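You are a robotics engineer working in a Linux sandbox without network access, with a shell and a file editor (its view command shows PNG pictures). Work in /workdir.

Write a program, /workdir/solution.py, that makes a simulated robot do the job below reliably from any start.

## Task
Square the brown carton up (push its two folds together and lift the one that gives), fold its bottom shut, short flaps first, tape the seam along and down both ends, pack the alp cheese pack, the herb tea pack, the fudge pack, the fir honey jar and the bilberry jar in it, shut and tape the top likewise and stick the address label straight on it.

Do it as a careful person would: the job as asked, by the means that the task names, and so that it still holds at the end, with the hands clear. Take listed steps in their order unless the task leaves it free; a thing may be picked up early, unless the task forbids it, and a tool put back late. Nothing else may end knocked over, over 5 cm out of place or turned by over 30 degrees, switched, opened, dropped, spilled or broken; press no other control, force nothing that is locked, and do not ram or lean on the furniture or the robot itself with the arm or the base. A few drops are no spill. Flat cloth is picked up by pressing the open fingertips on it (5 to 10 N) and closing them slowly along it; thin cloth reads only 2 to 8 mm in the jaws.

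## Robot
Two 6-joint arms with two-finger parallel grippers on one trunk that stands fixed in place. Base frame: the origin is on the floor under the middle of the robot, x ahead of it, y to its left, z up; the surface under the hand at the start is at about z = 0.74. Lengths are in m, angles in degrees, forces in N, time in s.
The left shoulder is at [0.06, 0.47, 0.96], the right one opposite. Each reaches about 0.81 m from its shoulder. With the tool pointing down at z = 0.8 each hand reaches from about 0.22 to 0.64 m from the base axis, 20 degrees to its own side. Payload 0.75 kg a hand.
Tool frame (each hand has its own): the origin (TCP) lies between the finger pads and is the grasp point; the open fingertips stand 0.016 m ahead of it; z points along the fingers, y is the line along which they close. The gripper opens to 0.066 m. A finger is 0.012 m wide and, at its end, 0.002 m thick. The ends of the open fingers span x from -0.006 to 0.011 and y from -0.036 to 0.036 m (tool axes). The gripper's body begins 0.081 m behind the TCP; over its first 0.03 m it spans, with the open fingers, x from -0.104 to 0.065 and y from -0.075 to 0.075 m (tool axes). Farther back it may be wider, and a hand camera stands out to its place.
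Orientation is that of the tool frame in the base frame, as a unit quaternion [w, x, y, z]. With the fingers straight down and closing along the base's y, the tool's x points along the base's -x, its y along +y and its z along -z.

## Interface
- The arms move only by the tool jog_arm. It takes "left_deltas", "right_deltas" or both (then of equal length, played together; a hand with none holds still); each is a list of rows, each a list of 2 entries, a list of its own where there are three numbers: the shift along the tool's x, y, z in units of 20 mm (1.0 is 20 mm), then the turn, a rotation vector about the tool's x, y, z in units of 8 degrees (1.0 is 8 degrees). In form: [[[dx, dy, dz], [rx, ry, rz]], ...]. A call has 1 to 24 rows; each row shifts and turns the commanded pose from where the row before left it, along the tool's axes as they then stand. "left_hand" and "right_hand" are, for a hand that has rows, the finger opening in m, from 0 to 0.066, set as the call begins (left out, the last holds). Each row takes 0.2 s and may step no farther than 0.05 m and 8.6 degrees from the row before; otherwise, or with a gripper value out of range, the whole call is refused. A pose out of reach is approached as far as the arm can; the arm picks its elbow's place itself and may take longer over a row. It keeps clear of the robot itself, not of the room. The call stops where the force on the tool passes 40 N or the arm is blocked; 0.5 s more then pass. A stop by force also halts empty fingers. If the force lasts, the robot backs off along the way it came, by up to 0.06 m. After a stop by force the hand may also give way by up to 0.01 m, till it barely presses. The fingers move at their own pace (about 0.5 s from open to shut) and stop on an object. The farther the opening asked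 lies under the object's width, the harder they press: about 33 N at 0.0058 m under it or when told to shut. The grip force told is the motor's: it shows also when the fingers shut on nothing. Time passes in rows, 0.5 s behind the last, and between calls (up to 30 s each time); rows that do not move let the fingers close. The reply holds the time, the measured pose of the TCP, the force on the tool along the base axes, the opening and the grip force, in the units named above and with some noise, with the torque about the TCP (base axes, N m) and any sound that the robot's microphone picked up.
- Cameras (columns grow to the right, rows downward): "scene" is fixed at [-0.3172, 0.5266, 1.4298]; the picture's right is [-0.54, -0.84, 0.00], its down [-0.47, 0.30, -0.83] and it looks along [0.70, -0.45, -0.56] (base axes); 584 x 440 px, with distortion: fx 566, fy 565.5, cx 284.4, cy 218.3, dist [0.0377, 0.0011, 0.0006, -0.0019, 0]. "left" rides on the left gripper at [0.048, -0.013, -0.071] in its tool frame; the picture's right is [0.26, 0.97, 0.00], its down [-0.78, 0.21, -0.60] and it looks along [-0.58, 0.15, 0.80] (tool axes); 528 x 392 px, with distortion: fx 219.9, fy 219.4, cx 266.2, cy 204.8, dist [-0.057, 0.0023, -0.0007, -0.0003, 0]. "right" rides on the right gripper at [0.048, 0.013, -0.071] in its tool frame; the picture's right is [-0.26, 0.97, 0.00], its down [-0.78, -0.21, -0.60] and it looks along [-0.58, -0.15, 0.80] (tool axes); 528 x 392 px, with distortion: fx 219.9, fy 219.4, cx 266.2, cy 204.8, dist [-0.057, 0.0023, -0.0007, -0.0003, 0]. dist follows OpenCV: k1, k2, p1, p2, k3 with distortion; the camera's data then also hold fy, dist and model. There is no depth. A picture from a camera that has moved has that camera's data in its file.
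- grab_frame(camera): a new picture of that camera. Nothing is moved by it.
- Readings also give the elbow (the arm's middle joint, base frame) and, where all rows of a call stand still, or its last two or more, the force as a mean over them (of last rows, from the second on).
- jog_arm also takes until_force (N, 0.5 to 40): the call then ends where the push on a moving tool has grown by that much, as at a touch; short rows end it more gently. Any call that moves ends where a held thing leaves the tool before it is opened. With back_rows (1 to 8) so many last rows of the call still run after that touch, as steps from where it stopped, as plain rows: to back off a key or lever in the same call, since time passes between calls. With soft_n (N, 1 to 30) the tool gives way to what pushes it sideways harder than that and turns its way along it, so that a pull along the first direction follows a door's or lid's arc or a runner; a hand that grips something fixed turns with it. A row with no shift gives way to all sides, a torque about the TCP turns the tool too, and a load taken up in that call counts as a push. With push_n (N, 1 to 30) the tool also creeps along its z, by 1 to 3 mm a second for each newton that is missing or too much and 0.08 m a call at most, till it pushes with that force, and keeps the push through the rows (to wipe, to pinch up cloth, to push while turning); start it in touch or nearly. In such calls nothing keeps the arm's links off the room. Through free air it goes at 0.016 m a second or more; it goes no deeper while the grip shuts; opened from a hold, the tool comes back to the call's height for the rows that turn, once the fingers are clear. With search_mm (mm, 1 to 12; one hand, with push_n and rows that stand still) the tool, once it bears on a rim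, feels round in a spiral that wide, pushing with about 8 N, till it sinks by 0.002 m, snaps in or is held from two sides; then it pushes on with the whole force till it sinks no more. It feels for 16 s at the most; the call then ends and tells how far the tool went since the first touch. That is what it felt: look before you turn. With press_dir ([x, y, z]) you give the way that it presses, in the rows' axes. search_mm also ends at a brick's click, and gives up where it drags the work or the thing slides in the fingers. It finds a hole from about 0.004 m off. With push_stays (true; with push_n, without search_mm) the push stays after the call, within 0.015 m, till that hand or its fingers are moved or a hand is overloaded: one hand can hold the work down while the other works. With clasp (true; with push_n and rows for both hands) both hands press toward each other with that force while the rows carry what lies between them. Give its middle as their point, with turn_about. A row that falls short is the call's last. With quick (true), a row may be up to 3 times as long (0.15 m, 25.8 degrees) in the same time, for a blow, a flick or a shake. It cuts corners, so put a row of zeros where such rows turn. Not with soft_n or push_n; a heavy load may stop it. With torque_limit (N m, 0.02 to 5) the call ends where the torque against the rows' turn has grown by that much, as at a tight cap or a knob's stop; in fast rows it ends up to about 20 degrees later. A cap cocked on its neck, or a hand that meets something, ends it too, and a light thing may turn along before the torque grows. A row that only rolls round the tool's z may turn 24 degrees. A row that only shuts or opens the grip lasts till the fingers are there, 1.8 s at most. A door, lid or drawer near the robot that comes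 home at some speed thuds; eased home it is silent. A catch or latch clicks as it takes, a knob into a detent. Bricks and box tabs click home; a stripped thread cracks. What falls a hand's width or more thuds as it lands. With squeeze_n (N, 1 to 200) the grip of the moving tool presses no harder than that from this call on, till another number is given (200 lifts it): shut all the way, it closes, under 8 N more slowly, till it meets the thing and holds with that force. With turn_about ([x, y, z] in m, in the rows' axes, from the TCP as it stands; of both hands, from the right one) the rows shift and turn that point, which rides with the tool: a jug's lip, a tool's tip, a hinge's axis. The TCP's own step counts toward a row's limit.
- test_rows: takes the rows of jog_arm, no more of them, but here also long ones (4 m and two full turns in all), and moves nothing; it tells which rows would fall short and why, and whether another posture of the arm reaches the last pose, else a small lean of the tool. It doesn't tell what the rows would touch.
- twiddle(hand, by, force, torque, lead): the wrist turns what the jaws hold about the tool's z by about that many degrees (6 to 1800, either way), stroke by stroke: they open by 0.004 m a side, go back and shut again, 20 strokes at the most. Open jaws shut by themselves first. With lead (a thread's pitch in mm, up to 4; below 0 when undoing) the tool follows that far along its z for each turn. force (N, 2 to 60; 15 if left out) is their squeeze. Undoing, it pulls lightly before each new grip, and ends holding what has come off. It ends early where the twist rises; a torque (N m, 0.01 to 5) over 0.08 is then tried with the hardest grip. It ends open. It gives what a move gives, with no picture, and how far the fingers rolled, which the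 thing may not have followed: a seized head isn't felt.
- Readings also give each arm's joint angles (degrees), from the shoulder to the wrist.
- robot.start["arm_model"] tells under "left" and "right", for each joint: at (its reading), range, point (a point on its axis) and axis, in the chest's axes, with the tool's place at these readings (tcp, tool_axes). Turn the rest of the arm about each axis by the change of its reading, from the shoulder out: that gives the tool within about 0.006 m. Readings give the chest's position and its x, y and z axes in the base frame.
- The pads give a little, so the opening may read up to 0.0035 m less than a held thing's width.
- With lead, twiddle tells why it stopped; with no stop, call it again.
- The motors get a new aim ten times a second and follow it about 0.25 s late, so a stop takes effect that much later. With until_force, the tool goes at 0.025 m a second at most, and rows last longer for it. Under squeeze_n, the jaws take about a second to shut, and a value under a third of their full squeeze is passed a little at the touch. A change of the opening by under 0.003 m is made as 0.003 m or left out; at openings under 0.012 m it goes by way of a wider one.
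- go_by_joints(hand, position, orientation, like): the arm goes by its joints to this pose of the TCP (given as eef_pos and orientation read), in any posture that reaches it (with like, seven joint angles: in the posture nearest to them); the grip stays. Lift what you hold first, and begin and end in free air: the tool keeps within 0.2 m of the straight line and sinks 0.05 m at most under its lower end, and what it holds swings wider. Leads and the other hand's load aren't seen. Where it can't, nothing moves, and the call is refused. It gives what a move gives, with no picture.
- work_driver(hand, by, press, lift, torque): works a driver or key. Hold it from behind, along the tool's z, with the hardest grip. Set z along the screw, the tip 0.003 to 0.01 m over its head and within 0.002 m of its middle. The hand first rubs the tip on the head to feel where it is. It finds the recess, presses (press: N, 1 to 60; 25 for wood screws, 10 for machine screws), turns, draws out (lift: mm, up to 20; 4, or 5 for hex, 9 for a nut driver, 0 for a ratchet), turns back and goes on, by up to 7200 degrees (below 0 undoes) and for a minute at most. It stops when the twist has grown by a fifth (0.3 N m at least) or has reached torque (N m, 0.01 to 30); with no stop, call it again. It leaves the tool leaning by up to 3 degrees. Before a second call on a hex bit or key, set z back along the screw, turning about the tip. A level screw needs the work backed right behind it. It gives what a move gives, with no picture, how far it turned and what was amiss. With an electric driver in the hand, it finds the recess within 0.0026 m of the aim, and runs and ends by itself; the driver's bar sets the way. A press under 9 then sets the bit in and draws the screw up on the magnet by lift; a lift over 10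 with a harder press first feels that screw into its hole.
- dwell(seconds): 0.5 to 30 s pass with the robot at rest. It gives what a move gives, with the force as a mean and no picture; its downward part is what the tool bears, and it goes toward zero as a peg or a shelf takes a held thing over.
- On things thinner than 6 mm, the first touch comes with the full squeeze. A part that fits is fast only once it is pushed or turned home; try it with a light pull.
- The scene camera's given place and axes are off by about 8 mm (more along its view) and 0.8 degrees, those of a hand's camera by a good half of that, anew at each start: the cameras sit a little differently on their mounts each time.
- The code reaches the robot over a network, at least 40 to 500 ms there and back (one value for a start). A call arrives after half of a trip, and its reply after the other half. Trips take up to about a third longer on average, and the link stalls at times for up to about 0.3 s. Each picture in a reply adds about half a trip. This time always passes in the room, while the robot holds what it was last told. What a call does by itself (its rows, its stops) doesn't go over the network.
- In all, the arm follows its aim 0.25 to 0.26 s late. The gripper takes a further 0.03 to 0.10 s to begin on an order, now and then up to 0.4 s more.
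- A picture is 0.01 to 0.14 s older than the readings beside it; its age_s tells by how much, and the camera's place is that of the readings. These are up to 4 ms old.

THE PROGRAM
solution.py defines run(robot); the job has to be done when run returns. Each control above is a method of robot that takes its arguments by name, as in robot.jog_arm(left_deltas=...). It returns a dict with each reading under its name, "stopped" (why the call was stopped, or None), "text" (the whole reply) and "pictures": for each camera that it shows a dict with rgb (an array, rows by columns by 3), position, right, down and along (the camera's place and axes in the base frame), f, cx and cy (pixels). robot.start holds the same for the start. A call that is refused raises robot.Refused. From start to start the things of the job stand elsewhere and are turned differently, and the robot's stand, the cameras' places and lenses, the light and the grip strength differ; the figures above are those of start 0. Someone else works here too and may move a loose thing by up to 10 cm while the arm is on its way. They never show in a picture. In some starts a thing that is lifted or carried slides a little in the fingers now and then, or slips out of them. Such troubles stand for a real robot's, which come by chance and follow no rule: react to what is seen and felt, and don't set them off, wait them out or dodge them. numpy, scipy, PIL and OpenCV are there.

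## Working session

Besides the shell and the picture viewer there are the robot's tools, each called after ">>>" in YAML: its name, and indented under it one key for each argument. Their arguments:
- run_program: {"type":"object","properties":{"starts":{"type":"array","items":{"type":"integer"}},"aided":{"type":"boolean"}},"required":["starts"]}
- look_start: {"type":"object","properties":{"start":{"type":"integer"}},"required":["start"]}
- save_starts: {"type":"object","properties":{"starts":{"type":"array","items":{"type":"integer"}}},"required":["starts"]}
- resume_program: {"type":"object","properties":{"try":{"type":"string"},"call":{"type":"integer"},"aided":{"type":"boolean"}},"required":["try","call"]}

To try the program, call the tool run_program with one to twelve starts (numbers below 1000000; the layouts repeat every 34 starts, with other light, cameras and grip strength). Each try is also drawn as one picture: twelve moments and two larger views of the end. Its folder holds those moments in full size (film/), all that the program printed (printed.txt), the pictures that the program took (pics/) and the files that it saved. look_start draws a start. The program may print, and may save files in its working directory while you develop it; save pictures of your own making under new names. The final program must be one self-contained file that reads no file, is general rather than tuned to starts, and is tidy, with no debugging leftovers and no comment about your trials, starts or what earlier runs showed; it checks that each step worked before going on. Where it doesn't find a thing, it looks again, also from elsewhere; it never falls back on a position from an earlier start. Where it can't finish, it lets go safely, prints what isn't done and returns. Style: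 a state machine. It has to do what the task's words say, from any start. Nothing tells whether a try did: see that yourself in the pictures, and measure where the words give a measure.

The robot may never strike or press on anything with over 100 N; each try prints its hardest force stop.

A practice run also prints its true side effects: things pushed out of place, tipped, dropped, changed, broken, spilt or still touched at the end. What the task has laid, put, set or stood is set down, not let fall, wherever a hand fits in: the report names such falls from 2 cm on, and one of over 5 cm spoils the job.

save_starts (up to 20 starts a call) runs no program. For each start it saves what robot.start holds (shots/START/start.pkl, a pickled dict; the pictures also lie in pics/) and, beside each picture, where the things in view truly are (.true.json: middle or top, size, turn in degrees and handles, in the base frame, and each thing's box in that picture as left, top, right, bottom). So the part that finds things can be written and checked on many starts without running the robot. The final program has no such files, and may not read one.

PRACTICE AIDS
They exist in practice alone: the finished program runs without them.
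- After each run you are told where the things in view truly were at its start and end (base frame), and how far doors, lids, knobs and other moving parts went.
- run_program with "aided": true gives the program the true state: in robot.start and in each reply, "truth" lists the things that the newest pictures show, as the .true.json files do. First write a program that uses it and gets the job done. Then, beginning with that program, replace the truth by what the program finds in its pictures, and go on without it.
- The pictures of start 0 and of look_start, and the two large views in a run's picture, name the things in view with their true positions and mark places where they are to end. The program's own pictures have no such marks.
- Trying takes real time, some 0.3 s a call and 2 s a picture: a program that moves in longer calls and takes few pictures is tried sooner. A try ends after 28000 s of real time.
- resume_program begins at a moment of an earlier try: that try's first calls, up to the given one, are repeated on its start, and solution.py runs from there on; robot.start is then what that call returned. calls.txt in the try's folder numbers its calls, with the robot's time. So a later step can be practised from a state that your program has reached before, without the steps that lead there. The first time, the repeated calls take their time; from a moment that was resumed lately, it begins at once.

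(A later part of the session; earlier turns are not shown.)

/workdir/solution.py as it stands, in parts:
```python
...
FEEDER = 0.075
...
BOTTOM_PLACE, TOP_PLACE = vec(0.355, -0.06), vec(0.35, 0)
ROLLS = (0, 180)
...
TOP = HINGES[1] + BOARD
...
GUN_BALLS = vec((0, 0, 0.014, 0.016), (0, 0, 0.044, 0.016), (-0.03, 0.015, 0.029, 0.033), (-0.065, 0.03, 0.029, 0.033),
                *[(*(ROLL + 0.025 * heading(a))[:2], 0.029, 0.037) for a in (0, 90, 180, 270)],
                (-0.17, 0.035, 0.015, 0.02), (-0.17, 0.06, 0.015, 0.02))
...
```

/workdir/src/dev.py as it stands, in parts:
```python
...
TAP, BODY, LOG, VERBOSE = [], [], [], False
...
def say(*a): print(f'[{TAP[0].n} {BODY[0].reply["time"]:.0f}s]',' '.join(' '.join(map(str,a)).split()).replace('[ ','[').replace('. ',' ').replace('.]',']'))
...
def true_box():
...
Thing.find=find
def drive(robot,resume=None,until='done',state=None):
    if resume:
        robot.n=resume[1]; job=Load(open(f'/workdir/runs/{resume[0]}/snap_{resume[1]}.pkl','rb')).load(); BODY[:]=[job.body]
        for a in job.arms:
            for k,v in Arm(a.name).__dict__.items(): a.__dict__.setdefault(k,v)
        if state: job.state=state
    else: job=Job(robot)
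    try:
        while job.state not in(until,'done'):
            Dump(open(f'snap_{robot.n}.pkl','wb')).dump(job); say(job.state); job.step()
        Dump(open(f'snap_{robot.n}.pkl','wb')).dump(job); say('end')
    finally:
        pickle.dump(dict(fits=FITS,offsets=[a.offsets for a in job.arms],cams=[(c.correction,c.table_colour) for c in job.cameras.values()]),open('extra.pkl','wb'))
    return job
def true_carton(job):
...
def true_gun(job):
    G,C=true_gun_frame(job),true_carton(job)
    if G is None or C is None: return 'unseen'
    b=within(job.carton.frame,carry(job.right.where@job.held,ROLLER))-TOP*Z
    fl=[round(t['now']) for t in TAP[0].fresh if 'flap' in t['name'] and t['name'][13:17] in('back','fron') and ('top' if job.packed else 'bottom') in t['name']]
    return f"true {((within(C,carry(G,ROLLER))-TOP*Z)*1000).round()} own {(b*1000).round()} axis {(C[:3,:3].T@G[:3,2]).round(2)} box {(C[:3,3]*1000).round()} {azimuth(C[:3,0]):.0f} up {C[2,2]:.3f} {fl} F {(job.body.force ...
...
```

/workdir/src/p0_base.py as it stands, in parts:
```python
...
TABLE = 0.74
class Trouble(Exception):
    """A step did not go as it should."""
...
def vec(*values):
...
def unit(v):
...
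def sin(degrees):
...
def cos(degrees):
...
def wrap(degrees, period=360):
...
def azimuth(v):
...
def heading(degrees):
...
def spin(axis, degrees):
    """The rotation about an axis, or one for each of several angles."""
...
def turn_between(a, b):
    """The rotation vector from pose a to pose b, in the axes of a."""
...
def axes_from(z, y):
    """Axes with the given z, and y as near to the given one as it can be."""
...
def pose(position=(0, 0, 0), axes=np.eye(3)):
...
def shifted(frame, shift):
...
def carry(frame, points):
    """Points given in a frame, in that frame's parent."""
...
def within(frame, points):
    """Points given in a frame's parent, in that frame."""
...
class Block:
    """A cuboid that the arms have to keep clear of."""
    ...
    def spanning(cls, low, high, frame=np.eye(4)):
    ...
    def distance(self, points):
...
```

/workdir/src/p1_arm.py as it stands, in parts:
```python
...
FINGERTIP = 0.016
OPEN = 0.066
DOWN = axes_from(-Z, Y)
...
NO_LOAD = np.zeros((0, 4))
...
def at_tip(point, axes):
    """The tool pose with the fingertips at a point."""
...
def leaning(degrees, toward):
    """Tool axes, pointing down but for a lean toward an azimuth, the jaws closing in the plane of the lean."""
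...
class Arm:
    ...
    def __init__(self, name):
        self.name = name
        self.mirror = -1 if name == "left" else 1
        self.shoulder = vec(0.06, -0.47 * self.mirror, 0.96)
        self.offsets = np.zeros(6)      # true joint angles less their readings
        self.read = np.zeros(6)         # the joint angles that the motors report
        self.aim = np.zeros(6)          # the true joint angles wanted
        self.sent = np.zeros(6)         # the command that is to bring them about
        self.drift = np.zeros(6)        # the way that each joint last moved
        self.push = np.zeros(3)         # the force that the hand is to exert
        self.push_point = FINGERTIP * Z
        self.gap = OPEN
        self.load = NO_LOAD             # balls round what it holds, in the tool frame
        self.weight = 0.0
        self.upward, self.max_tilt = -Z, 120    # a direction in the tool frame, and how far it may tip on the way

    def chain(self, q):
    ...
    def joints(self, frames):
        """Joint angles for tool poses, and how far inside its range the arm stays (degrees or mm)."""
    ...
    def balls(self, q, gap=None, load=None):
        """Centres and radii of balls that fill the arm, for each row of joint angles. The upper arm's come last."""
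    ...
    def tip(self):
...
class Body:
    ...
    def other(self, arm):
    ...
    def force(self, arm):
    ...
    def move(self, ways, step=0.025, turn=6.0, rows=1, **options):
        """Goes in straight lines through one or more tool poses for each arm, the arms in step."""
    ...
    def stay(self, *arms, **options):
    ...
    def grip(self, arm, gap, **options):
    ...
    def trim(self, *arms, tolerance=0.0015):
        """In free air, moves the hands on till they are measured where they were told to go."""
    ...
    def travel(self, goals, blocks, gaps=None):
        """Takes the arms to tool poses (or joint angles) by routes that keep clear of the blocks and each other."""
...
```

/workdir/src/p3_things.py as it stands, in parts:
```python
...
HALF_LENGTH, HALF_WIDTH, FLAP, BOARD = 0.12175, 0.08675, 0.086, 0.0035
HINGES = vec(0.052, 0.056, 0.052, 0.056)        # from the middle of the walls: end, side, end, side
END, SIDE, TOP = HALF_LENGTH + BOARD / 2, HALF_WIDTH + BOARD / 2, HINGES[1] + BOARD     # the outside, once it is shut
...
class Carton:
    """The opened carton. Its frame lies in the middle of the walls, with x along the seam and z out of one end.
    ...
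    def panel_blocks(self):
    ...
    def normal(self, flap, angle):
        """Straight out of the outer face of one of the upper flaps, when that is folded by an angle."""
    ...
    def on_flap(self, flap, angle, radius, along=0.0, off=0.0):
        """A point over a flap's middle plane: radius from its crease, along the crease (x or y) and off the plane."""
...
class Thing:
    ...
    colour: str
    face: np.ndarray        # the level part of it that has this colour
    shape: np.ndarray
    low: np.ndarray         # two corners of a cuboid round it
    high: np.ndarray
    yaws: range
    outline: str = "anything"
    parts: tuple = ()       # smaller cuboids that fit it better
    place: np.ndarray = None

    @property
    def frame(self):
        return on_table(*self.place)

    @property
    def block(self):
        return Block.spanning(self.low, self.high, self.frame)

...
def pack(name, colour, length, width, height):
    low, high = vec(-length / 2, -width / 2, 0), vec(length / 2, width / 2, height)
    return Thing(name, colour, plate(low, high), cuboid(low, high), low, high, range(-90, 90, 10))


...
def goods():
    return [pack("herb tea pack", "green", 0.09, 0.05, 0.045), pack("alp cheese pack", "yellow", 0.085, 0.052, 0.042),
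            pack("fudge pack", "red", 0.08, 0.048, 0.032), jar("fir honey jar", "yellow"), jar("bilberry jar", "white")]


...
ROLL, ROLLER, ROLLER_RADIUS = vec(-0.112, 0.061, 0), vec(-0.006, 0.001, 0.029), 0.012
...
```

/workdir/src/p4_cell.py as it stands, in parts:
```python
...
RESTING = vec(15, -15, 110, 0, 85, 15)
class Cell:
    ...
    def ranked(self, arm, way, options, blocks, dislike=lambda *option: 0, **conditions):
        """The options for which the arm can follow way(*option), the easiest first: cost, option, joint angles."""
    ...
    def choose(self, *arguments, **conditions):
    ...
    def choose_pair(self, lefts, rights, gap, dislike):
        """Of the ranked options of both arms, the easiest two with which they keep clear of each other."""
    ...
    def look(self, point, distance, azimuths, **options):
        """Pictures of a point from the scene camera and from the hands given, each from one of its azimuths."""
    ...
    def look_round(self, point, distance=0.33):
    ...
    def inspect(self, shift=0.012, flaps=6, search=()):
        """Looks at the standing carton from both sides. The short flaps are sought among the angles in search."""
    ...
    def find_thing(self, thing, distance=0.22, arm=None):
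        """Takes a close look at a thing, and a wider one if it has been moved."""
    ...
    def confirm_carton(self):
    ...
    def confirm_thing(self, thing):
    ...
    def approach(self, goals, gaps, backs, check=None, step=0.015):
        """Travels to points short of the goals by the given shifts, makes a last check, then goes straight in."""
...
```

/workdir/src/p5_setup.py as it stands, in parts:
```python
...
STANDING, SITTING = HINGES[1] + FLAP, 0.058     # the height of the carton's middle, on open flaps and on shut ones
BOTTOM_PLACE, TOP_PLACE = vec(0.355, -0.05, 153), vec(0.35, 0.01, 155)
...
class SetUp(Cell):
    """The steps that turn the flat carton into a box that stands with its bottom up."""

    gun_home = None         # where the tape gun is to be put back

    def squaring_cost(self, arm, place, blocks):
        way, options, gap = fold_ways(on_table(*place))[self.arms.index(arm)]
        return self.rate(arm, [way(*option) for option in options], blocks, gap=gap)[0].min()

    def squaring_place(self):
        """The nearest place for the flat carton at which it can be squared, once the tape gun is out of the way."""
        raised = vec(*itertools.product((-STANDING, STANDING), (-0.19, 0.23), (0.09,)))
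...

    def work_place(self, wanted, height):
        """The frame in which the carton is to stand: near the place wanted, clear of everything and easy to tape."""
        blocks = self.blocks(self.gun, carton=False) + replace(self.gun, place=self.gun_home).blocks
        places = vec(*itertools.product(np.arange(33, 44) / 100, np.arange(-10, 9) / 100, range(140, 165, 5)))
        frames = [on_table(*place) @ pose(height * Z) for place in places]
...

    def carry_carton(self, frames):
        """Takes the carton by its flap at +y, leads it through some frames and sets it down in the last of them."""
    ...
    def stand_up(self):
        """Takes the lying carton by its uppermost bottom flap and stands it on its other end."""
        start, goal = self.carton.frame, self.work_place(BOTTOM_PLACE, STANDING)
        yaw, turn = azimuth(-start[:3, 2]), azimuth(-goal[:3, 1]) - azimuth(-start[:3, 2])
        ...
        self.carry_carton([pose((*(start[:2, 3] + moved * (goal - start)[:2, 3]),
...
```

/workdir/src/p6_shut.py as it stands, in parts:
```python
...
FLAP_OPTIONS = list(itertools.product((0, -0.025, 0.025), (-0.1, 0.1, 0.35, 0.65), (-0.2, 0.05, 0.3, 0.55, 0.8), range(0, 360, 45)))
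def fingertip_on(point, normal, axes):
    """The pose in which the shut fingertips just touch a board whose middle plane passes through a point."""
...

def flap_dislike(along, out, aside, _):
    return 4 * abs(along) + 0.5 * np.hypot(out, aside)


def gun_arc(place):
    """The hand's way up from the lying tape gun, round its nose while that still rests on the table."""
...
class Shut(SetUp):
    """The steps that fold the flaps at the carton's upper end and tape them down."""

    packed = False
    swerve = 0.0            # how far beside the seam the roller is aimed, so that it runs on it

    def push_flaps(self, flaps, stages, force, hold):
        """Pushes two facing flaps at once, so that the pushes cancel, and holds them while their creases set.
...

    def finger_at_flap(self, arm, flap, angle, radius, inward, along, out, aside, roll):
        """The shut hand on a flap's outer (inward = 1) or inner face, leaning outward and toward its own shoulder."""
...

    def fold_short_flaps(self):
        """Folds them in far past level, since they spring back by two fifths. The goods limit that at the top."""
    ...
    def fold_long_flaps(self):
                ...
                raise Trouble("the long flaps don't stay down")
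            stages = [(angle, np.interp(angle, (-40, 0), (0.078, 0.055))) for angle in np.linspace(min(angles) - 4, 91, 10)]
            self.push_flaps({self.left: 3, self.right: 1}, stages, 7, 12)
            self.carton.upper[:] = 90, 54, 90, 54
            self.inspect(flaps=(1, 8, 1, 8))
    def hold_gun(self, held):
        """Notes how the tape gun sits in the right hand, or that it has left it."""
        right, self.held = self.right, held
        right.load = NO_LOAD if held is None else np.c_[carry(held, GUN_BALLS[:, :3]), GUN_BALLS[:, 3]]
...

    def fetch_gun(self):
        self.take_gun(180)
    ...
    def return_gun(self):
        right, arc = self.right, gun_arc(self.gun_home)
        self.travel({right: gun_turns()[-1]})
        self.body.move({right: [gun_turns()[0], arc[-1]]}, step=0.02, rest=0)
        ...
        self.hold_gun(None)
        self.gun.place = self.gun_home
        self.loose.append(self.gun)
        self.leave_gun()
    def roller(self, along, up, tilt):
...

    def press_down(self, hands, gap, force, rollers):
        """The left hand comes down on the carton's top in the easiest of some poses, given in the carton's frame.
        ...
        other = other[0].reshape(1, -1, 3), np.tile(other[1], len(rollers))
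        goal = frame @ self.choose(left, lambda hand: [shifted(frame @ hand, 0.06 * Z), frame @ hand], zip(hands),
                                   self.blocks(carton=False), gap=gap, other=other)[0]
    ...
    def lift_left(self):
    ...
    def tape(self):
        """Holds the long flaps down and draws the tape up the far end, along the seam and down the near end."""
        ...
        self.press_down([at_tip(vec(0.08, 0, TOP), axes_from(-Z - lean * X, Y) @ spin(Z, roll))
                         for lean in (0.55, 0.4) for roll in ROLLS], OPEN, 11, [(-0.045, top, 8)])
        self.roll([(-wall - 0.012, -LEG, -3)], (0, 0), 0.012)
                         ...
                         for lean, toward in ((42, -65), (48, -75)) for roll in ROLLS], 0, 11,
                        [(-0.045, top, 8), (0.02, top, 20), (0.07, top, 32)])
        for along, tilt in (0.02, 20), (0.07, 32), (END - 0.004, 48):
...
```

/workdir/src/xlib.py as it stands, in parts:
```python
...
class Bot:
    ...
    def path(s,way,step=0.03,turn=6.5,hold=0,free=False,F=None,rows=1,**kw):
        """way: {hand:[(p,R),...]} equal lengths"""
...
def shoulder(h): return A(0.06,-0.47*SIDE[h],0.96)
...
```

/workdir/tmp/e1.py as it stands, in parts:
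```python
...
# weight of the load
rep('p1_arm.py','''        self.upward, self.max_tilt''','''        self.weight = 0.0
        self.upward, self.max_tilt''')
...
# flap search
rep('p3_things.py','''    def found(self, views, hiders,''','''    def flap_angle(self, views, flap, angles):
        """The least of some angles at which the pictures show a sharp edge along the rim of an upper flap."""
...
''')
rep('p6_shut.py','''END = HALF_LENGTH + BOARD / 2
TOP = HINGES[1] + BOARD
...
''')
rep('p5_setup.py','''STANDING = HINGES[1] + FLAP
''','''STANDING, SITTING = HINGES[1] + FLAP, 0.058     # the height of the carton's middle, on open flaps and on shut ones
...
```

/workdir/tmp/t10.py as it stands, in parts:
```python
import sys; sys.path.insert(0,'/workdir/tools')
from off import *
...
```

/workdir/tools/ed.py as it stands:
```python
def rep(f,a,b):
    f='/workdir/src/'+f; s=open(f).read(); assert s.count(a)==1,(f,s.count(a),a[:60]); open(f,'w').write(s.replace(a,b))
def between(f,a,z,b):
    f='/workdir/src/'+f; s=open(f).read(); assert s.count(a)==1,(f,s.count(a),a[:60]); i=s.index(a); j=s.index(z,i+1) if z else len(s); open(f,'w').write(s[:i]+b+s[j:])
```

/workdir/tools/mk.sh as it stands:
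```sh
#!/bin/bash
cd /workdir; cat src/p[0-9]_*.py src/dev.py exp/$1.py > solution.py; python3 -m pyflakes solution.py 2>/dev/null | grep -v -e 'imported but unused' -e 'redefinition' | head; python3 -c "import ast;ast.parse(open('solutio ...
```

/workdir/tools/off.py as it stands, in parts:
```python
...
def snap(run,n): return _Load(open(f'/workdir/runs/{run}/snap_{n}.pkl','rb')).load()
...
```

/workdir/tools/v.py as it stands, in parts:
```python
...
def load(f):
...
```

```bash
cd /workdir; cat > src/p7_pack.py <<'E'


# ---------------------------------------------------------------- turning over and packing

CLASP = 13
TURNING = vec(0.37, -0.03, 0.97)
FLOOR = -HINGES[0] + BOARD / 2
# Where the goods go: along and across the seam, and their turn. They stand staggered, which leaves room for the fingers.
SLOTS = {"alp cheese pack": (-0.066, -0.024, 0), "herb tea pack": (0.07, -0.031, 90), "fudge pack": (0.006, 0.034, 90),
         "fir honey jar": (-0.062, 0.044, 0), "bilberry jar": (0.07, 0.05, 0)}
TILTS = range(-36, 37, 6)


def clasping(frame, arm, pitch, height, back, swing, roll):
    """The open hand with one of the carton's upright corners between its fingertips."""
    slant = (52 if arm.name == "left" else 45) + swing
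    outward, across = heading(-slant), heading(90 - slant)
    point = vec(END, -SIDE, height) + (back - OPEN / 2 * sin(2 * slant)) * outward + OPEN / 2 * cos(2 * slant) * across
    axes = spin(across, pitch) @ axes_from(-outward, -across) @ spin(Z, roll)
    return frame @ pose(axes=spin(Z, 90 + 90 * arm.mirror)) @ at_tip(point, axes)


def diagonal(frame):
    """The direction from the corner that the right hand clasps to that of the left."""
    return frame[:3, :3] @ unit(vec(END, -SIDE, 0))


def gripping(thing, tilt):
    """The hand across a thing, in that thing's frame."""
    return pose((thing.high[2] - 0.011) * Z, spin(Y, tilt) @ DOWN) @ pose(-0.009 * Z)


def turns_of(thing):
    """The turns that leave a thing's outline as it is."""
    return (0, 180) if len(thing.yaws) > 1 else range(0, 360, 15)


class Pack(Shut):
    """The steps from the taped bottom to the filled carton."""

    taken = None            # the thing in the left hand
    tilt = 0                # how the hand leans over it

    def lead_clasped(self, legs, height):
        """Clasps two corners of the carton, leads it along some legs and lets go.

        Each leg is a list of the carton's frames, each with the share of its full slope that a hand has there.
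        """
        body, stages = self.body, [stage for leg in legs for stage in leg]

        def hand(arm, stage, pitch, *option, back=0.0):
            return clasping(stage[0], arm, pitch * stage[1], height, back, *option)

        def ranking(arm):
            return self.ranked(arm, lambda *option: [hand(arm, stages[0], *option, back=0.05)]
                               + [hand(arm, stage, *option) for stage in stages] + [hand(arm, stages[-1], *option, back=0.05)],
                               itertools.product((35, 22, 48), (0, -8, 8), ROLLS),
                               self.blocks(carton=False), lambda pitch, swing, _: abs(pitch - 35) / 50 + abs(swing) / 20, gap=OPEN)

        def hands(leg, back=0.0):
            return {arm: [hand(arm, stage, *option, back=back) for stage in leg] for arm, option in chosen.items()}

        def squeeze(stage, force):
            return {arm: arm.mirror * force * diagonal(stage[0]) for arm in self.arms}

        chosen = self.choose_pair(*map(ranking, self.arms), OPEN, lambda left, right: abs(left[0] - right[0]) / 50)
        starts = {arm: way[0] for arm, way in hands(stages[:1], 0.02).items()}
        self.approach(starts, dict.fromkeys(starts, OPEN), {arm: -0.04 * start[:3, 2] for arm, start in starts.items()},
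                      self.confirm_carton)
        body.move(hands(stages[:1]), rows=8, rest=2, push=squeeze(stages[0], CLASP))
        for leg in legs:
            slack = sum((arm.where - arm.target)[:3, 3] @ unit(arm.push) for arm in self.arms)
            say('slack', round(slack, 4), true_box())
            if slack > 0.014:
                raise Trouble("the carton is not between the hands")
            body.move(hands(leg), step=0.015, turn=5, push=squeeze(leg[-1], CLASP))
        body.move(hands(stages[-1:], 0.005), rows=6, push=squeeze(stages[-1], 0))
        body.move(hands(stages[-1:], 0.05), step=0.015)

    def shift_carton(self, goal):
        """Slides the carton, whose walls must be braced by its flaps, to another place."""
        start = self.carton.frame
        frames = between(shifted(start, 0.004 * Z), shifted(goal, 0.004 * Z), np.linspace(0, 1, 5))
        self.lead_clasped([[(start, -1)] + [(frame, -1) for frame in frames] + [(shifted(goal, -0.003 * Z), -1)]], 0.015)
        self.carton.frame = goal

    def turning_place(self):
        """A point on the table round which the carton can turn without meeting anything."""
        points = vec(*itertools.product(np.arange(35, 45) / 100, np.arange(-10, 9) / 100, [TABLE + 0.005]))
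        clear = np.min([block.distance(points) for block in self.blocks(carton=False)], 0) - np.hypot(END, SIDE)
        return points[np.argmin(np.linalg.norm(points[:, :2] - (0.37, -0.02), axis=1) + 3 * np.maximum(0.025 - clear, 0)
                                + 9 * np.maximum(self.edge + 0.08 - points[:, 0], 0)), :2]

    def turn_over(self):
        """Lifts the carton by two opposite corners and turns it about the line between them."""
        self.inspect(0.02, 2)
        start, end = self.carton.frame, vec(*self.turning_place(), TABLE + SITTING)
        middle, yaw = TURNING + (end - TURNING) * (0.6, 0.6, 0), 90 - azimuth(diagonal(start))
        rising = [(pose(start[:3, 3] + (middle - start[:3, 3]) * (k * k, k * k, k), spin(Z, yaw * k * k) @ start[:3, :3]), k / 2 - 1)
                  for k in np.linspace(0, 1, 5)]
        turning = [(pose(middle, spin(Y, angle) @ rising[-1][0][:3, :3]), -cos(angle) / 2) for angle in range(15, 181, 15)]
        axes = turning[-1][0][:3, :3]
        sinking = [(pose(end + (middle - end) * (k * k, k * k, k) - 0.002 * Z, axes), 1 - k / 2) for k in (0.7, 0.4, 0.1, 0)]
        self.lead_clasped([rising[:2], rising[2:], turning, sinking], -0.02)
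        self.carton = Carton(pose(end, axes @ spin(X, 180)), lower=np.full(4, 90.0))
        self.bottom_up = False

    def align(self):
        """Draws the open carton round by a flap, to where it is to be packed and taped."""
        for _ in range(3):
            self.inspect(0.02)
            start, goal = self.carton.frame, self.work_place(TOP_PLACE, SITTING)
            if np.linalg.norm((start - goal)[:2, 3]) < 0.012 and abs(turn_between(start, goal)[2]) < 5:
                return
            turned = pose(start[:3, 3] + 0.3 * (goal - start)[:3, 3], goal[:3, :3])
            self.carry_carton([start, *between(shifted(start, 0.002 * Z), shifted(turned, 0.002 * Z), np.linspace(0, 1, 6)), goal, goal])
            self.carton.frame = goal
        raise Trouble("the carton does not stay where it is put")

    def splay(self):
        """Bends the top flaps outward, out of the hand's way."""
        for first, flaps in (1, {self.left: 3, self.right: 1}), (0, {self.left: 0, self.right: 2}):
            angles = self.carton.upper[first::2]
            if max(angles) > -30:
                self.push_flaps(flaps, [(angle, 0.068) for angle in np.linspace(max(angles) + 4, -88, 10)], 1, 10)
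                self.carton.upper[first::2] = -50
        self.inspect(flaps=10)
        if max(self.carton.upper) > -30:
            raise Trouble("a flap still stands in the way")

    def slot(self, thing, turn=0, skew=0):
        """The frame in which a thing is let go in the carton. It may be skewed, to stand on one edge."""
        along, across, yaw = SLOTS[thing.name]
        rest = pose((along, across, FLOOR + 0.02 + thing.high[1] * abs(sin(skew))), spin(Z, yaw + turn) @ spin(X, skew))
        return self.carton.frame @ rest @ pose(-0.02 * Z)

    def ways_in(self, thing, tilt):
        """The ranked ways to put a thing into its slot. The flaps give way, so they count as splayed farther."""
        def way(turn, skew):
            return [shifted(self.slot(thing, turn, skew) @ gripping(thing, tilt), up * Z) for up in (0.125, 0.05, 0.004)]

        blocks = replace(self.carton, upper=self.carton.upper - 15).panel_blocks[:8]
        blocks += [Block.spanning(other.low, other.high, self.slot(other)) for other in self.goods
                   if other is not thing and other not in self.loose]
        return self.ranked(self.left, way, itertools.product(turns_of(thing), (0, -6, 6, -12, 12)), blocks,
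                           lambda _, skew: abs(skew) / 30, gap=2 * thing.high[1] + 0.008, touching=self.taken is thing)

    def pick(self):
        """Takes up the next of the goods, at a tilt that also suits its slot."""
        body, left = self.body, self.left
        thing = next((thing for thing in self.goods if thing in self.loose), None)
        if thing is None:
            self.packed = True
            return "shut_top"
        self.find_thing(thing, arm=left)

        def putting_cost(tilt):
            try:
                return self.ways_in(thing, tilt)[0][0]
            except Trouble:
                return np.inf

        def way(turn, tilt):
            return [shifted(thing.frame @ pose(axes=spin(Z, turn)) @ gripping(thing, tilt), up * Z) for up in (0.06, 0)]

        costs = {tilt: putting_cost(tilt) for tilt in TILTS}
        blocks = self.blocks(thing, carton=False) + replace(self.carton, upper=self.carton.upper - 15).blocks
        turn, self.tilt = self.choose(left, way, itertools.product(turns_of(thing), TILTS), blocks,
                                      lambda _, tilt: costs[tilt] + abs(tilt) / 100, gap=OPEN, touching=False)
        say(thing.name, turn, self.tilt, round(costs[self.tilt], 2))
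        above, goal = way(turn, self.tilt)
        self.approach({left: goal}, {left: OPEN}, {left: 0.06 * Z}, lambda: self.confirm_thing(thing), 0.012)
        body.grip(left, 0, squeeze_n=thing.squeeze)
        body.stay(left, rows=3)
        self.hold_thing(thing)
        self.check_grip()
        body.move({left: shifted(above, 0.02 * Z)}, step=0.012)

    def hold_thing(self, thing):
        """Notes that the left hand holds a thing, or nothing any more."""
        self.taken = thing
        if thing is None:
            return self.left.hold()
        held, reach = np.linalg.inv(gripping(thing, self.tilt)), thing.high[0] - thing.high[1]
        self.left.hold(held, vec(*[(x, 0, thing.high[2] / 2, 0.031) for x in (-reach, 0, reach)]), 1.5, 40)
        self.loose.remove(thing)

    def check_grip(self):
        thing, opening = self.taken, self.body.opening(self.left)
        say('opening', opening, self.body.force(self.left))
        if abs(opening - 2 * thing.high[1] + 0.001) > 0.005:
            self.loose.append(thing)
            self.hold_thing(None)
            raise Trouble(f"the {thing.name} is not in the hand")

    def put(self):
        """Sets the thing in the left hand down in its slot."""
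        body, left, thing = self.body, self.left, self.taken
        if thing is None:
            return "pick"
        self.check_grip()
        self.inspect(flaps=3)
        goal = shifted(self.slot(thing, *self.ways_in(thing, self.tilt)[0][1]) @ gripping(thing, self.tilt), 0.004 * Z)
        self.approach({left: shifted(goal, 0.062 * Z)}, {}, {left: 0.06 * Z}, self.confirm_carton)
        self.check_grip()
        body.trim(left)
        body.move({left: goal}, step=0.008, rest=2)
        say('lag', ((left.where - left.target)[:3, 3] * 1000).round(), body.force(left))
        if (left.where - left.target)[2, 3] > 0.009:
            raise Trouble(f"the {thing.name} does not go down into its slot")
        self.check_grip()
        body.grip(left, 2 * thing.high[1] + 0.008, squeeze_n=200)
        self.hold_thing(None)
        body.move({left: shifted(left.target, 0.11 * Z)}, step=0.015)
        say('put', thing.name, true_thing(self, thing))
        return "pick"

    def tuck(self):
        """Holds both short flaps down with the open left hand while the right one brings a long flap over them."""
        body, left, right, carton = self.body, self.left, self.right, self.carton
        self.inspect()
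        if max(self.carton.upper[1::2]) > 30 or min(self.carton.upper[::2]) >= 84:
            return
E
cat > tmp/e.py <<'E'
import sys; sys.path.insert(0,'/workdir/tools')
from ed import *
rep('p1_arm.py','''        self.load = NO_LOAD             # balls round what it holds, in the tool frame
        self.weight = 0.0
        self.upward, self.max_tilt = -Z, 120    # a direction in the tool frame, and how far it may tip on the way
''','''        self.hold()

    def hold(self, frame=pose(axes=DOWN), balls=NO_LOAD, weight=0.0, max_tilt=120):
        """Notes what the hand holds: its frame in the tool's, balls round it, its weight and how far its z may tip."""
        self.load = np.c_[carry(frame, balls[:, :3]), balls[:, 3]]
        self.weight, self.upward, self.max_tilt = weight, frame[:3, 2], max_tilt
''')
between('p6_shut.py','        right, self.held = self.right, held','    def fetch_gun','''        self.held = held
        self.right.hold(*() if held is None else (held, GUN_BALLS, GUN_WEIGHT, 96))
        self.right.push_point = FINGERTIP * Z if held is None else carry(held, ROLLER)

''')
rep('p3_things.py','''    place: np.ndarray = None
''','''    squeeze: float = 15.0   # how hard it may be gripped
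    place: np.ndarray = None
''')
rep('p3_things.py','low, high, range(-90, 90, 10))','low, high, range(-90, 90, 10), squeeze=5.5)')
rep('p3_things.py','''[pack("herb tea pack", "green", 0.09, 0.05, 0.045), pack("alp cheese pack", "yellow", 0.085, 0.052, 0.042),''',
'''[pack("alp cheese pack", "yellow", 0.085, 0.052, 0.042), pack("herb tea pack", "green", 0.09, 0.05, 0.045),''')
E
python3 tmp/e.py; cat >> src/dev.py <<'E'
def true_thing(job, thing):
    t=[t for t in (job.snap('left','right','scene') and 0 or TAP[0].truth.values()) if t['name']==thing.name and t['n']>TAP[0].n-3]; C=true_carton(job)
    if not t or C is None: return 'unseen'
    return f"{(within(C,vec(*t[0]['centre']))*1000).round()} yaw {wrap(t[0].get('yaw',0)-azimuth(C[:3,0]),180):.0f} box {(C[:3,3]*1000).round()} {azimuth(C[:3,0]):.0f} { {k:v for k,v in t[0].items() if k not in ('name','box','centre','yaw','n','size')} }"
E
grep -n "survey order\|self.goods" src/*.py | cut -c1-150; python3 - <<'E'
import json,glob
for f in glob.glob('/workdir/shots/0/pics/*scene*.true.json'):
    for t in json.load(open(f))['things']:
        if 'carton' not in t['name']: print(t)
E
```

```text
src/p4_cell.py:24:        self.goods, self.gun, self.label = goods(), tape_gun(), address_label()
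src/p4_cell.py:142:        for thing in self.goods + [self.gun, self.label]:
src/p7_pack.py:143:        blocks += [Block.spanning(other.low, other.high, self.slot(other)) for other in self.goods
src/p7_pack.py:151:        thing = next((thing for thing in self.goods if thing in self.loose), None)
{'name': 'alp cheese pack', 'centre': [0.303, 0.24, 0.761], 'size': [0.085, 0.052, 0.042], 'yaw': -24.0, 'tilt': 0, 'foot_top_z': [0.74, 0.782], 'box': [206, 305, 243, 363]}
{'name': 'herb tea pack', 'centre': [0.356, 0.435, 0.762], 'size': [0.09, 0.05, 0.045], 'yaw': -78.0, 'tilt': 0, 'foot_top_z': [0.74, 0.785], 'box': [56, 345, 83, 386]}
{'name': 'fudge pack', 'centre': [0.427, 0.233, 0.756], 'size': [0.08, 0.048, 0.032], 'yaw': 44.0, 'tilt': 0, 'foot_top_z': [0.74, 0.772], 'box': [169, 275, 221, 310]}
{'name': 'fir honey jar', 'centre': [0.523, 0.209, 0.764], 'size': [0.052, 0.052, 0.049], 'yaw': 104.0, 'tilt': 0, 'foot_top_z': [0.74, 0.789], 'box': [171, 240, 200, 275]}
{'name': 'bilberry jar', 'centre': [0.3, 0.335, 0.764], 'size': [0.052, 0.052, 0.049], 'yaw': -164.0, 'tilt': 0, 'foot_top_z': [0.74, 0.789], 'box': [151, 333, 189, 380]}
{'name': 'address label', 'centre': [0.483, -0.588, 0.815], 'size': [0.076, 0.114, 0.0], 'yaw': -68.0, 'tilt': 0, 'foot_top_z': [0.814, 0.816], 'box': [459, 133, 516, 156]}
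```

```bash
cd /workdir; cat > tmp/e.py <<'E'
import sys; sys.path.insert(0,'/workdir/tools')
from ed import *
between('p6_shut.py','    def push_flaps','    def finger_at_flap','''    def ways_to_push(self, arm, flap, stages):
        """The ranked ways for a hand to push a flap through stages: its angles, each with the radius that is pushed."""
        def way(*option):
            hands = self.finger_way(arm, flap, stages, *option)
            return [shifted(hands[0], 0.04 * Z)] + hands[::3]

        others = [block for k, block in enumerate(self.carton.panel_blocks[:8]) if k != 4 + flap]
        return self.ranked(arm, way, FLAP_OPTIONS, self.blocks(carton=False) + others, flap_dislike, gap=0)

    def push_flaps(self, flaps, stages, force, hold, chosen=None):
        """Pushes two facing flaps at once, so that the pushes cancel, and holds them while their creases set."""
        body, inward = self.body, np.sign(stages[-1][0] - stages[0][0])

        def away(arm, stage):
            return inward * self.carton.normal(flaps[arm], stage[0])

        chosen = chosen or self.choose_pair(*(self.ways_to_push(arm, flaps[arm], stages) for arm in self.arms), 0,
                                            lambda left, right: 25 * abs(left[0] - right[0]))
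        ways = {arm: self.finger_way(arm, flaps[arm], stages, *option) for arm, option in chosen.items()}
        self.approach({arm: shifted(way[0], 0.015 * away(arm, stages[0])) for arm, way in ways.items()},
                      dict.fromkeys(ways, 0), dict.fromkeys(ways, 0.04 * Z), self.confirm_carton)
        body.move({arm: way[:-2] for arm, way in ways.items()}, step=0.01, rest=0)
        body.move({arm: way[-2:] for arm, way in ways.items()}, step=0.01, rest=hold,
                  push={arm: -force * away(arm, stages[-1]) for arm in ways})
        say('held', true_box(), [((a.where - a.target)[:3, 3] * 1000).round() for a in self.arms])
        body.move({arm: way[-2:3:-1] for arm, way in ways.items()}, step=0.015, rest=0, push=dict.fromkeys(ways, 0 * Z))
        body.move({arm: shifted(arm.target, 0.05 * Z) for arm in ways})

''')
between('p6_shut.py','    def finger_at_flap','    def fold_short_flaps','''    def finger_way(self, arm, flap, stages, along, out, aside, roll):
        """The shut hand behind a flap at each stage, leaning outward and toward its own shoulder."""
        carton, inward = self.carton, np.sign(stages[-1][0] - stages[0][0])
        outward, crease = carton.outward(flap), carton.outward(flap + 1)
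        lean = out * outward + aside * crease * np.sign(crease @ (arm.shoulder - carton.frame[:3, 3]))
        return [fingertip_on(carton.on_flap(flap, angle, radius, along), inward * carton.normal(flap, angle),
                             axes_from(-Z - lean * np.interp(angle, (90, 140), (1, 0.6)), carton.outward(roll / 90)))
                for angle, radius in stages]

''')
rep('p6_shut.py','''            stages = [(angle, np.interp(angle, (-40, 0), (0.078, 0.055))) for angle in np.linspace(min(angles) - 4, 91, 10)]
            self.push_flaps({self.left: 3, self.right: 1}, stages, 7, 12)
''','''            self.push_flaps({self.left: 3, self.right: 1}, long_stages(min(angles), 91), 7, 12)
''')
rep('p6_shut.py','''def flap_dislike''','''def long_stages(first, last):
    return [(angle, np.interp(angle, (-40, 0), (0.075, 0.055))) for angle in np.linspace(first - 4, last, 10)]


def flap_dislike''')
between('p7_pack.py','    def tuck',None,'''    def tuck(self):
        """Holds both short flaps down with the open left hand while the right one brings a long flap over them."""
        body, left, right = self.body, self.left, self.right
        self.inspect(flaps=10)
        if max(self.carton.upper[1::2]) > 35:
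            return
        frame, stages = self.carton.frame, long_stages(self.carton.upper[1], 84)

        def way(*option):
            return [shifted(frame @ wedge(*option), up * Z) for up in (0.07, 0, 0, 0, 0)]

        blocks = self.blocks(carton=False) + [replace(self.carton, upper=self.carton.upper - 15).panel_blocks[k] for k in (0, 3, 7)]
        wedges = self.ranked(left, way, itertools.product((-0.035, -0.025), (0.2, 0.35, 0.5), ROLLS), blocks, gap=OPEN)
        chosen = self.choose_pair(wedges, self.ways_to_push(right, 1, stages), OPEN, lambda *_: 0)
        self.approach({left: way(*chosen[left])[1]}, {left: OPEN}, {left: 0.07 * Z}, self.confirm_carton, 0.008)
        body.stay(left, rows=2, push={left: -3 * Z})
        say('wedge', self.snap('scene') and true_box())
        self.carton.upper[::2] = 95
        self.push_flaps({right: 1}, stages, 2, 10, {right: chosen[right]})
        body.move({left: shifted(left.target, 0.08 * Z)}, step=0.012, push={left: 0 * Z})
        self.carton.upper[:3] = 87, 48, 87
        return "tuck"
''')
rep('p7_pack.py','''def turns_of''','''def wedge(across, aside, roll):
    """The open hand in the carton's frame, one fingertip on the far short flap, the other finger's back on the near one."""
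    axes = axes_from(-Z - 0.58 * X + aside * Y, X - 0.58 * Z)
    return at_tip(vec(-0.051, across, HINGES[0] - 0.005) + OPEN / 2 * axes[:, 1], axes @ spin(Z, roll))


def turns_of''')
rep('p7_pack.py','''        self.bottom_up = False
''','')
rep('p7_pack.py','return "shut_top"','return "fold_top_short_flaps"')
E
python3 tmp/e.py; cat > src/p8_label.py <<'E'


# ---------------------------------------------------------------- labelling

PINCH = vec(-0.046, 0.019, 0)       # where the label is taken, near the corner that stands out from the feeder
LABEL_PLACE = pose((0, 0.04, TOP))
LABEL_BALLS = vec(*itertools.product((-0.03, 0.03), (-0.015, 0.015), (-0.01,), (0.04,)))


def pinching(yaw, pitch, roll):
    """The right hand at the label's corner, in the label's frame."""
    return at_tip(PINCH, spin(Z, yaw) @ spin(Y, pitch) @ axes_from(X, Z) @ spin(Z, roll))


class Label(Pack):
    """The steps that bring the address label from its feeder onto the carton."""

    pinch = None            # the hand's yaw, pitch and roll on the label, while it holds that

    def peel_label(self):
        body, right, label = self.body, self.right, self.label
        self.find_thing(label, arm=right)
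        frame = label.frame @ pose(FEEDER * Z)

        def way(*option):
            grip = frame @ pinching(*option)
            return [shifted(grip, -0.035 * heading(label.place[2] + option[0])), grip] + [
                shifted(grip, frame[:3, :3] @ (ahead, 0, up))
                for ahead, up in ((0, 0.01), (0.003, 0.025), (0.01, 0.045), (0.025, 0.07), (0.04, 0.1), (0.04, 0.16))]

        def dislike(yaw, pitch, roll):
            laying = self.carton.frame @ LABEL_PLACE @ pinching(yaw, pitch - 15, roll)
            return abs(yaw + 65) / 40 + (pitch - 35) / 20 + 9 * (right.joints(laying)[1] < 5)

        pinch = self.choose(right, way, itertools.product((-65, -50, -80, -35), (35, 45), ROLLS), self.blocks(label), dislike, gap=0.03)
        say('pinch', pinch)
        poses = way(*pinch)
        self.approach({right: poses[0]}, {right: 0.03}, {right: 0.06 * Z}, lambda: self.confirm_thing(label))
        body.trim(right)
        body.move({right: poses[1]}, step=0.008)
        body.grip(right, 0)
        self.snap('right')
        body.move({right: poses[2:]}, step=0.008)
        self.pinch = pinch
        right.hold(np.linalg.inv(pinching(*pinch)), LABEL_BALLS, 0, 60)
        say('label', self.snap('right') and true_label(self))

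    def stick_label(self):
        body, left, right = self.body, self.left, self.right
        self.inspect(0.02, 1)
        yaw, pitch, roll = self.pinch
        frame = self.carton.frame @ LABEL_PLACE
        hand = frame @ pinching(yaw, pitch - 15, roll)
        self.travel({right: shifted(hand, 0.1 * Z)})
        self.look(frame[:3, 3] + 0.05 * Z, 0.25, {left: range(90, 181, 15)}, elevations=(50, 65))
        say('above', true_label(self))
        self.confirm_carton()
        body.move({right: shifted(hand, 0.06 * Z)})
        body.trim(right)
        body.move({right: shifted(hand, 0.006 * Z)}, step=0.006)
        say('down', self.snap('left') and true_label(self))
        right.hold()
        self.press_down([LABEL_PLACE @ at_tip(0.035 * X, leaning(lean, toward) @ spin(Z, roll))
                         for lean in (35, 25) for toward in (-60, -30) for roll in ROLLS], 0, 8, right.balls(right.aim))
        body.grip(right, 0.012)
        self.pinch = None
        back = -frame[:3, :3] @ heading(yaw)
        body.move({right: [shifted(hand, 0.008 * Z + 0.015 * back), shifted(hand, 0.008 * Z + 0.06 * back),
                           shifted(hand, 0.05 * Z + 0.1 * back)]}, step=0.006)
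        say('free', self.snap('right') and true_label(self))
        self.lift_left()

    def rub_label(self):
        """Smooths the label down, from its middle out to its ends and corners, and checks how it lies."""
        body, left = self.body, self.left
        frame = self.carton.frame @ LABEL_PLACE
        self.travel({self.right: RESTING})
        self.press_down([LABEL_PLACE @ at_tip(0 * X, leaning(lean, toward) @ spin(Z, roll))
                         for lean in (35, 25) for toward in (-60, -30) for roll in ROLLS], 0, 5, self.right.balls(RESTING))
        strokes = [(-0.045, 0), (-0.045, 0.026), (0.045, 0.026), (0.045, -0.026), (-0.045, -0.026)]
        body.move({left: [shifted(left.target, frame[:3, :3] @ (x, y, 0)) for x, y in strokes]}, step=0.008)
        self.lift_left()
        self.look_round(frame[:3, 3], 0.25)
        say('end', true_label(self))
E
cat >> src/dev.py <<'E'
def true_label(job):
    t=[t for t in TAP[0].fresh or [] if t['name']=='address label']; C=true_carton(job)
    if C is None: C=job.carton.frame
    if not t: return 'unseen'
    return f"{((within(C,vec(*t[0]['centre']))-TOP*Z)*1000).round()} yaw {wrap(t[0].get('yaw',0)+90-azimuth(C[:3,0]),180):.0f} { {k:v for k,v in t[0].items() if k not in ('name','box','centre','yaw','n')} } {job.body.sounds[-3:]}"
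E
cat > tmp/e.py <<'E'
import sys; sys.path.insert(0,'/workdir/tools')
from ed import *
between('p6_shut.py','    def press_down','        goal = frame @','''    def sweep(self, stages):
        """The balls that the right arm fills as the roller goes through some stages."""
        centres, radii = self.right.balls(self.right.joints([self.roller(*stage) for stage in stages])[0])
        return centres.reshape(1, -1, 3), np.tile(radii, len(stages))

    def press_down(self, hands, gap, force, other):
        """The left hand comes down on the carton's top in the easiest of some poses, given in the carton's frame."""
        left, frame = self.left, self.carton.frame
''')
rep('p6_shut.py','OPEN, 11, [(-0.045, top, 8)])','OPEN, 11, self.sweep([(-0.045, top, 8)]))')
rep('p6_shut.py','[(-0.045, top, 8), (0.02, top, 20), (0.07, top, 32)])','self.sweep([(-0.045, top, 8), (0.02, top, 20), (0.07, top, 32)]))')
rep('p6_shut.py','''        right, arc = self.right, gun_arc(self.gun_home)
''','''        if self.packed:
            self.gun.place = self.gun_home
        right, arc = self.right, gun_arc(self.gun.place)
''')
rep('p6_shut.py','''        self.gun.place = self.gun_home
        self.loose.append''','''        self.loose.append''')
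rep('p5_setup.py','''    def work_place(self, wanted, height):
        """The frame in which the carton is to stand: near the place wanted, clear of everything and easy to tape."""
        blocks = self.blocks(self.gun, carton=False) + replace(self.gun, place=self.gun_home).blocks
''','''    def work_place(self):
        """The frame in which the carton is to stand: near the middle, clear of everything and easy to tape."""
        wanted, height = (TOP_PLACE, SITTING) if self.upright else (BOTTOM_PLACE, STANDING)
        blocks = self.blocks(self.gun, carton=False) + self.gun.blocks
        if self.upright:
            blocks += replace(self.gun, place=self.gun_home).blocks
''')
rep('p5_setup.py','self.work_place(BOTTOM_PLACE, STANDING)','self.work_place()')
rep('p7_pack.py','self.work_place(TOP_PLACE, SITTING)','self.work_place()')
rep('p7_pack.py','''lower=np.full(4, 90.0))
''','''lower=np.full(4, 90.0))
        self.upright = True
''')
rep('p7_pack.py','''            self.packed = True
''','')
rep('p5_setup.py','''is to be put back
''','''is to be put back
    upright = False         # whether the carton has been turned over onto its taped bottom
''')
rep('p6_shut.py','''    packed = False
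''','')
E
python3 tmp/e.py; sed -i 's/self\.packed/self.upright/g' src/p6_shut.py; sed -i 's/job\.packed/job.upright/' src/dev.py
cat > src/p9_job.py <<'E'


# ---------------------------------------------------------------- the state machine

class Job(Label):
    STATES = ["survey", "make_room", "square", "true_up", "stand_up",
              "fold_short_flaps", "fold_long_flaps", "tape", "return_gun",
              "turn_over", "align", "splay", "pick", "put",
              "fold_top_short_flaps", "tuck", "fold_top_long_flaps", "tape_top", "return_gun_home",
              "peel_label", "stick_label", "rub_label"]
    fold_top_short_flaps, fold_top_long_flaps = Shut.fold_short_flaps, Shut.fold_long_flaps
    tape_top, return_gun_home = Shut.tape, Shut.return_gun

    def __init__(self, robot):
        super().__init__(robot)
        self.state = self.STATES[0]

    def step(self):
        following = getattr(self, self.state)()
        self.state = following or (self.STATES + ["done"])[self.STATES.index(self.state) + 1]
E
cat > exp/r.py <<'E'
def main(robot): drive(robot,('064_start4',252),state='turn_over')
E
bash tools/mk.sh r; ls runs/064_start4 | head -20; grep -v '^\s*$' runs/064_start4/calls.txt | tail -3
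```

```text
calls.txt
extra.pkl
film
film.png
log.pkl
pics
printed.txt
shots.pkl
snap_223.pkl
snap_252.pkl
solution.py
250 416.0 s jog_arm
251 416.1 s grab_frame
252 416.2 s grab_frame
```

```bash
cd /workdir; python3 - <<'E'
s=open('src/dev.py').read()
s=s.replace("def drive(robot,resume=None,until='done',state=None):","def drive(robot,resume=None,until='done',state=None,fix=None):").replace("        if state: job.state=state\n","        if state: job.state=state\n        if fix: fix(job)\n")
open('src/dev.py','w').write(s)
E
cat > exp/r.py <<'E'
def fix(j):
    j.goods[:2]=j.goods[1::-1]
    for g in j.goods[:3]: g.squeeze=5.5
    for a in j.arms: a.hold()
def main(robot): drive(robot,('064_start4',252),state='turn_over',fix=fix)
E
bash tools/mk.sh r
```

```text
(no output)
```

>>> resume_program:
  try: "064_start4"
  call: 252
  aided: true

```text
start 4: the program ran to its end; ended at 719 s after 204 calls; force stops 0; side effects: none; picture: runs/065_start4/film.png
truly, at the start (base frame, m): brown carton middle [0.271, 0.074, 0.742], turned -78.0 degrees; alp cheese pack middle [0.249, 0.256, 0.761], turned 179.0 degrees; brown carton inside top [0.222, 0.064, 0.828], turned -78.0 degrees; herb tea pack middle [0.317, 0.451, 0.762], turned -71.0 degrees; fudge pack middle [0.364, 0.299, 0.756], turned -11.0 degrees; fir honey jar middle [0.474, 0.462, 0.764], turned -168.0 degrees; bilberry jar middle [0.515, 0.333, 0.764], turned -174.0 degrees; address label middle [0.265, -0.484, 0.815], turned -121.0 degrees; brown carton back top flap middle [0.402, -0.072, 0.752], turned to 0.0 degrees (shut 90.0, open 0.0); brown carton back wall middle [0.305, -0.092, 0.752], turned to 178.0 degrees (shut 90.0, open 0.0); brown carton front top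 flap middle [0.368, 0.095, 0.742], turned to 0.0 degrees (shut 90.0, open 0.0); brown carton left top flap middle [0.357, 0.128, 0.749], turned to 0.0 degrees (shut 90.0, open 0.0); brown carton left wall middle [0.264, 0.109, 0.749], turned to 2.0 degrees (shut 90.0, open 0.0); brown carton back bottom flap middle [0.209, -0.112, 0.752], turned to 0.0 degrees (shut 90.0, open 0.0); brown carton left bottom flap middle [0.171, 0.089, 0.749], turned to 0.0 degrees (shut 90.0, open 0.0); leaflet middle [0.702, 0.076, 0.873], turned -95.0 degrees
truly, at the end (base frame, m): brown carton middle [0.402, 0.068, 0.797], turned -30.0 degrees; alp cheese pack middle [0.428, -0.017, 0.768], turned -31.0 degrees; brown carton inside top [0.358, -0.007, 0.748], turned -30.0 degrees; herb tea pack middle [0.313, 0.057, 0.77], turned -121.0 degrees; fudge pack middle [0.335, -0.033, 0.76], turned -122.0 degrees; fir honey jar middle [0.39, -0.075, 0.772], turned -153.0 degrees; bilberry jar middle [0.519, 0.332, 0.765], turned -174.0 degrees; address label middle [0.265, -0.484, 0.815], turned -121.0 degrees; brown carton right top flap middle [0.489, -0.084, 0.881], turned to -42.6 degrees (shut 90.0, open 0.0); brown carton back top flap middle [0.3, -0.11, 0.883], turned to -46.2 degrees (shut 90.0, open 0.0); brown carton front top flap middle [0.418, 0.094, 0.883], turned to -45.1 degrees (shut 90.0, open 0.0); brown carton right wall middle [0.464, -0.069, 0.797], turned to 89.4 degrees (shut 90.0, open 0.0); brown carton back wall middle [0.316, -0.083, 0.797], turned to 90.6 degrees (shut 90.0, open 0.0); brown carton left top flap middle [0.228, 0.069, 0.88], turned to -43.6 degrees (shut 90.0, open 0.0); leaflet middle [0.702, 0.076, 0.873], turned -95.0 degrees; brown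 carton right bottom flap middle [0.427, -0.048, 0.745], turned to 89.8 degrees (shut 90.0, open 0.0)
truly, parts that move: brown carton back top flap turns from 90 (shut) to 0 (open) degrees: 0 at the start, -86.3 to 1.4 on the way, -46.2 at the end; brown carton back wall turns from 90 (shut) to 0 (open) degrees: 178 at the start, 89.5 to 178 on the way, 90.6 at the end; brown carton front top flap turns from 90 (shut) to 0 (open) degrees: 0 at the start, -84.7 to 1.1 on the way, -45.1 at the end; brown carton left top flap turns from 90 (shut) to 0 (open) degrees: 0 at the start, -81.9 to 0 on the way, -43.6 at the end; brown carton left wall turns from 90 (shut) to 0 (open) degrees: 2 at the start, 2 to 90.5 on the way, 89.4 at the end; brown carton back bottom flap turns from 90 (shut) to 0 (open) degrees: 0 at the start, 0 to 90.3 on the way, 90.1 at the end; brown carton left bottom flap turns from 90 (shut) to 0 (open) degrees: 0 at the start, 0 to 90.3 on the way, 89.8 at the end; brown carton right bottom flap turns from 90 (shut) to 0 (open) degrees: 90.2 at the start, 89.8 to 90.2 on the way, 89.8 at the end
```

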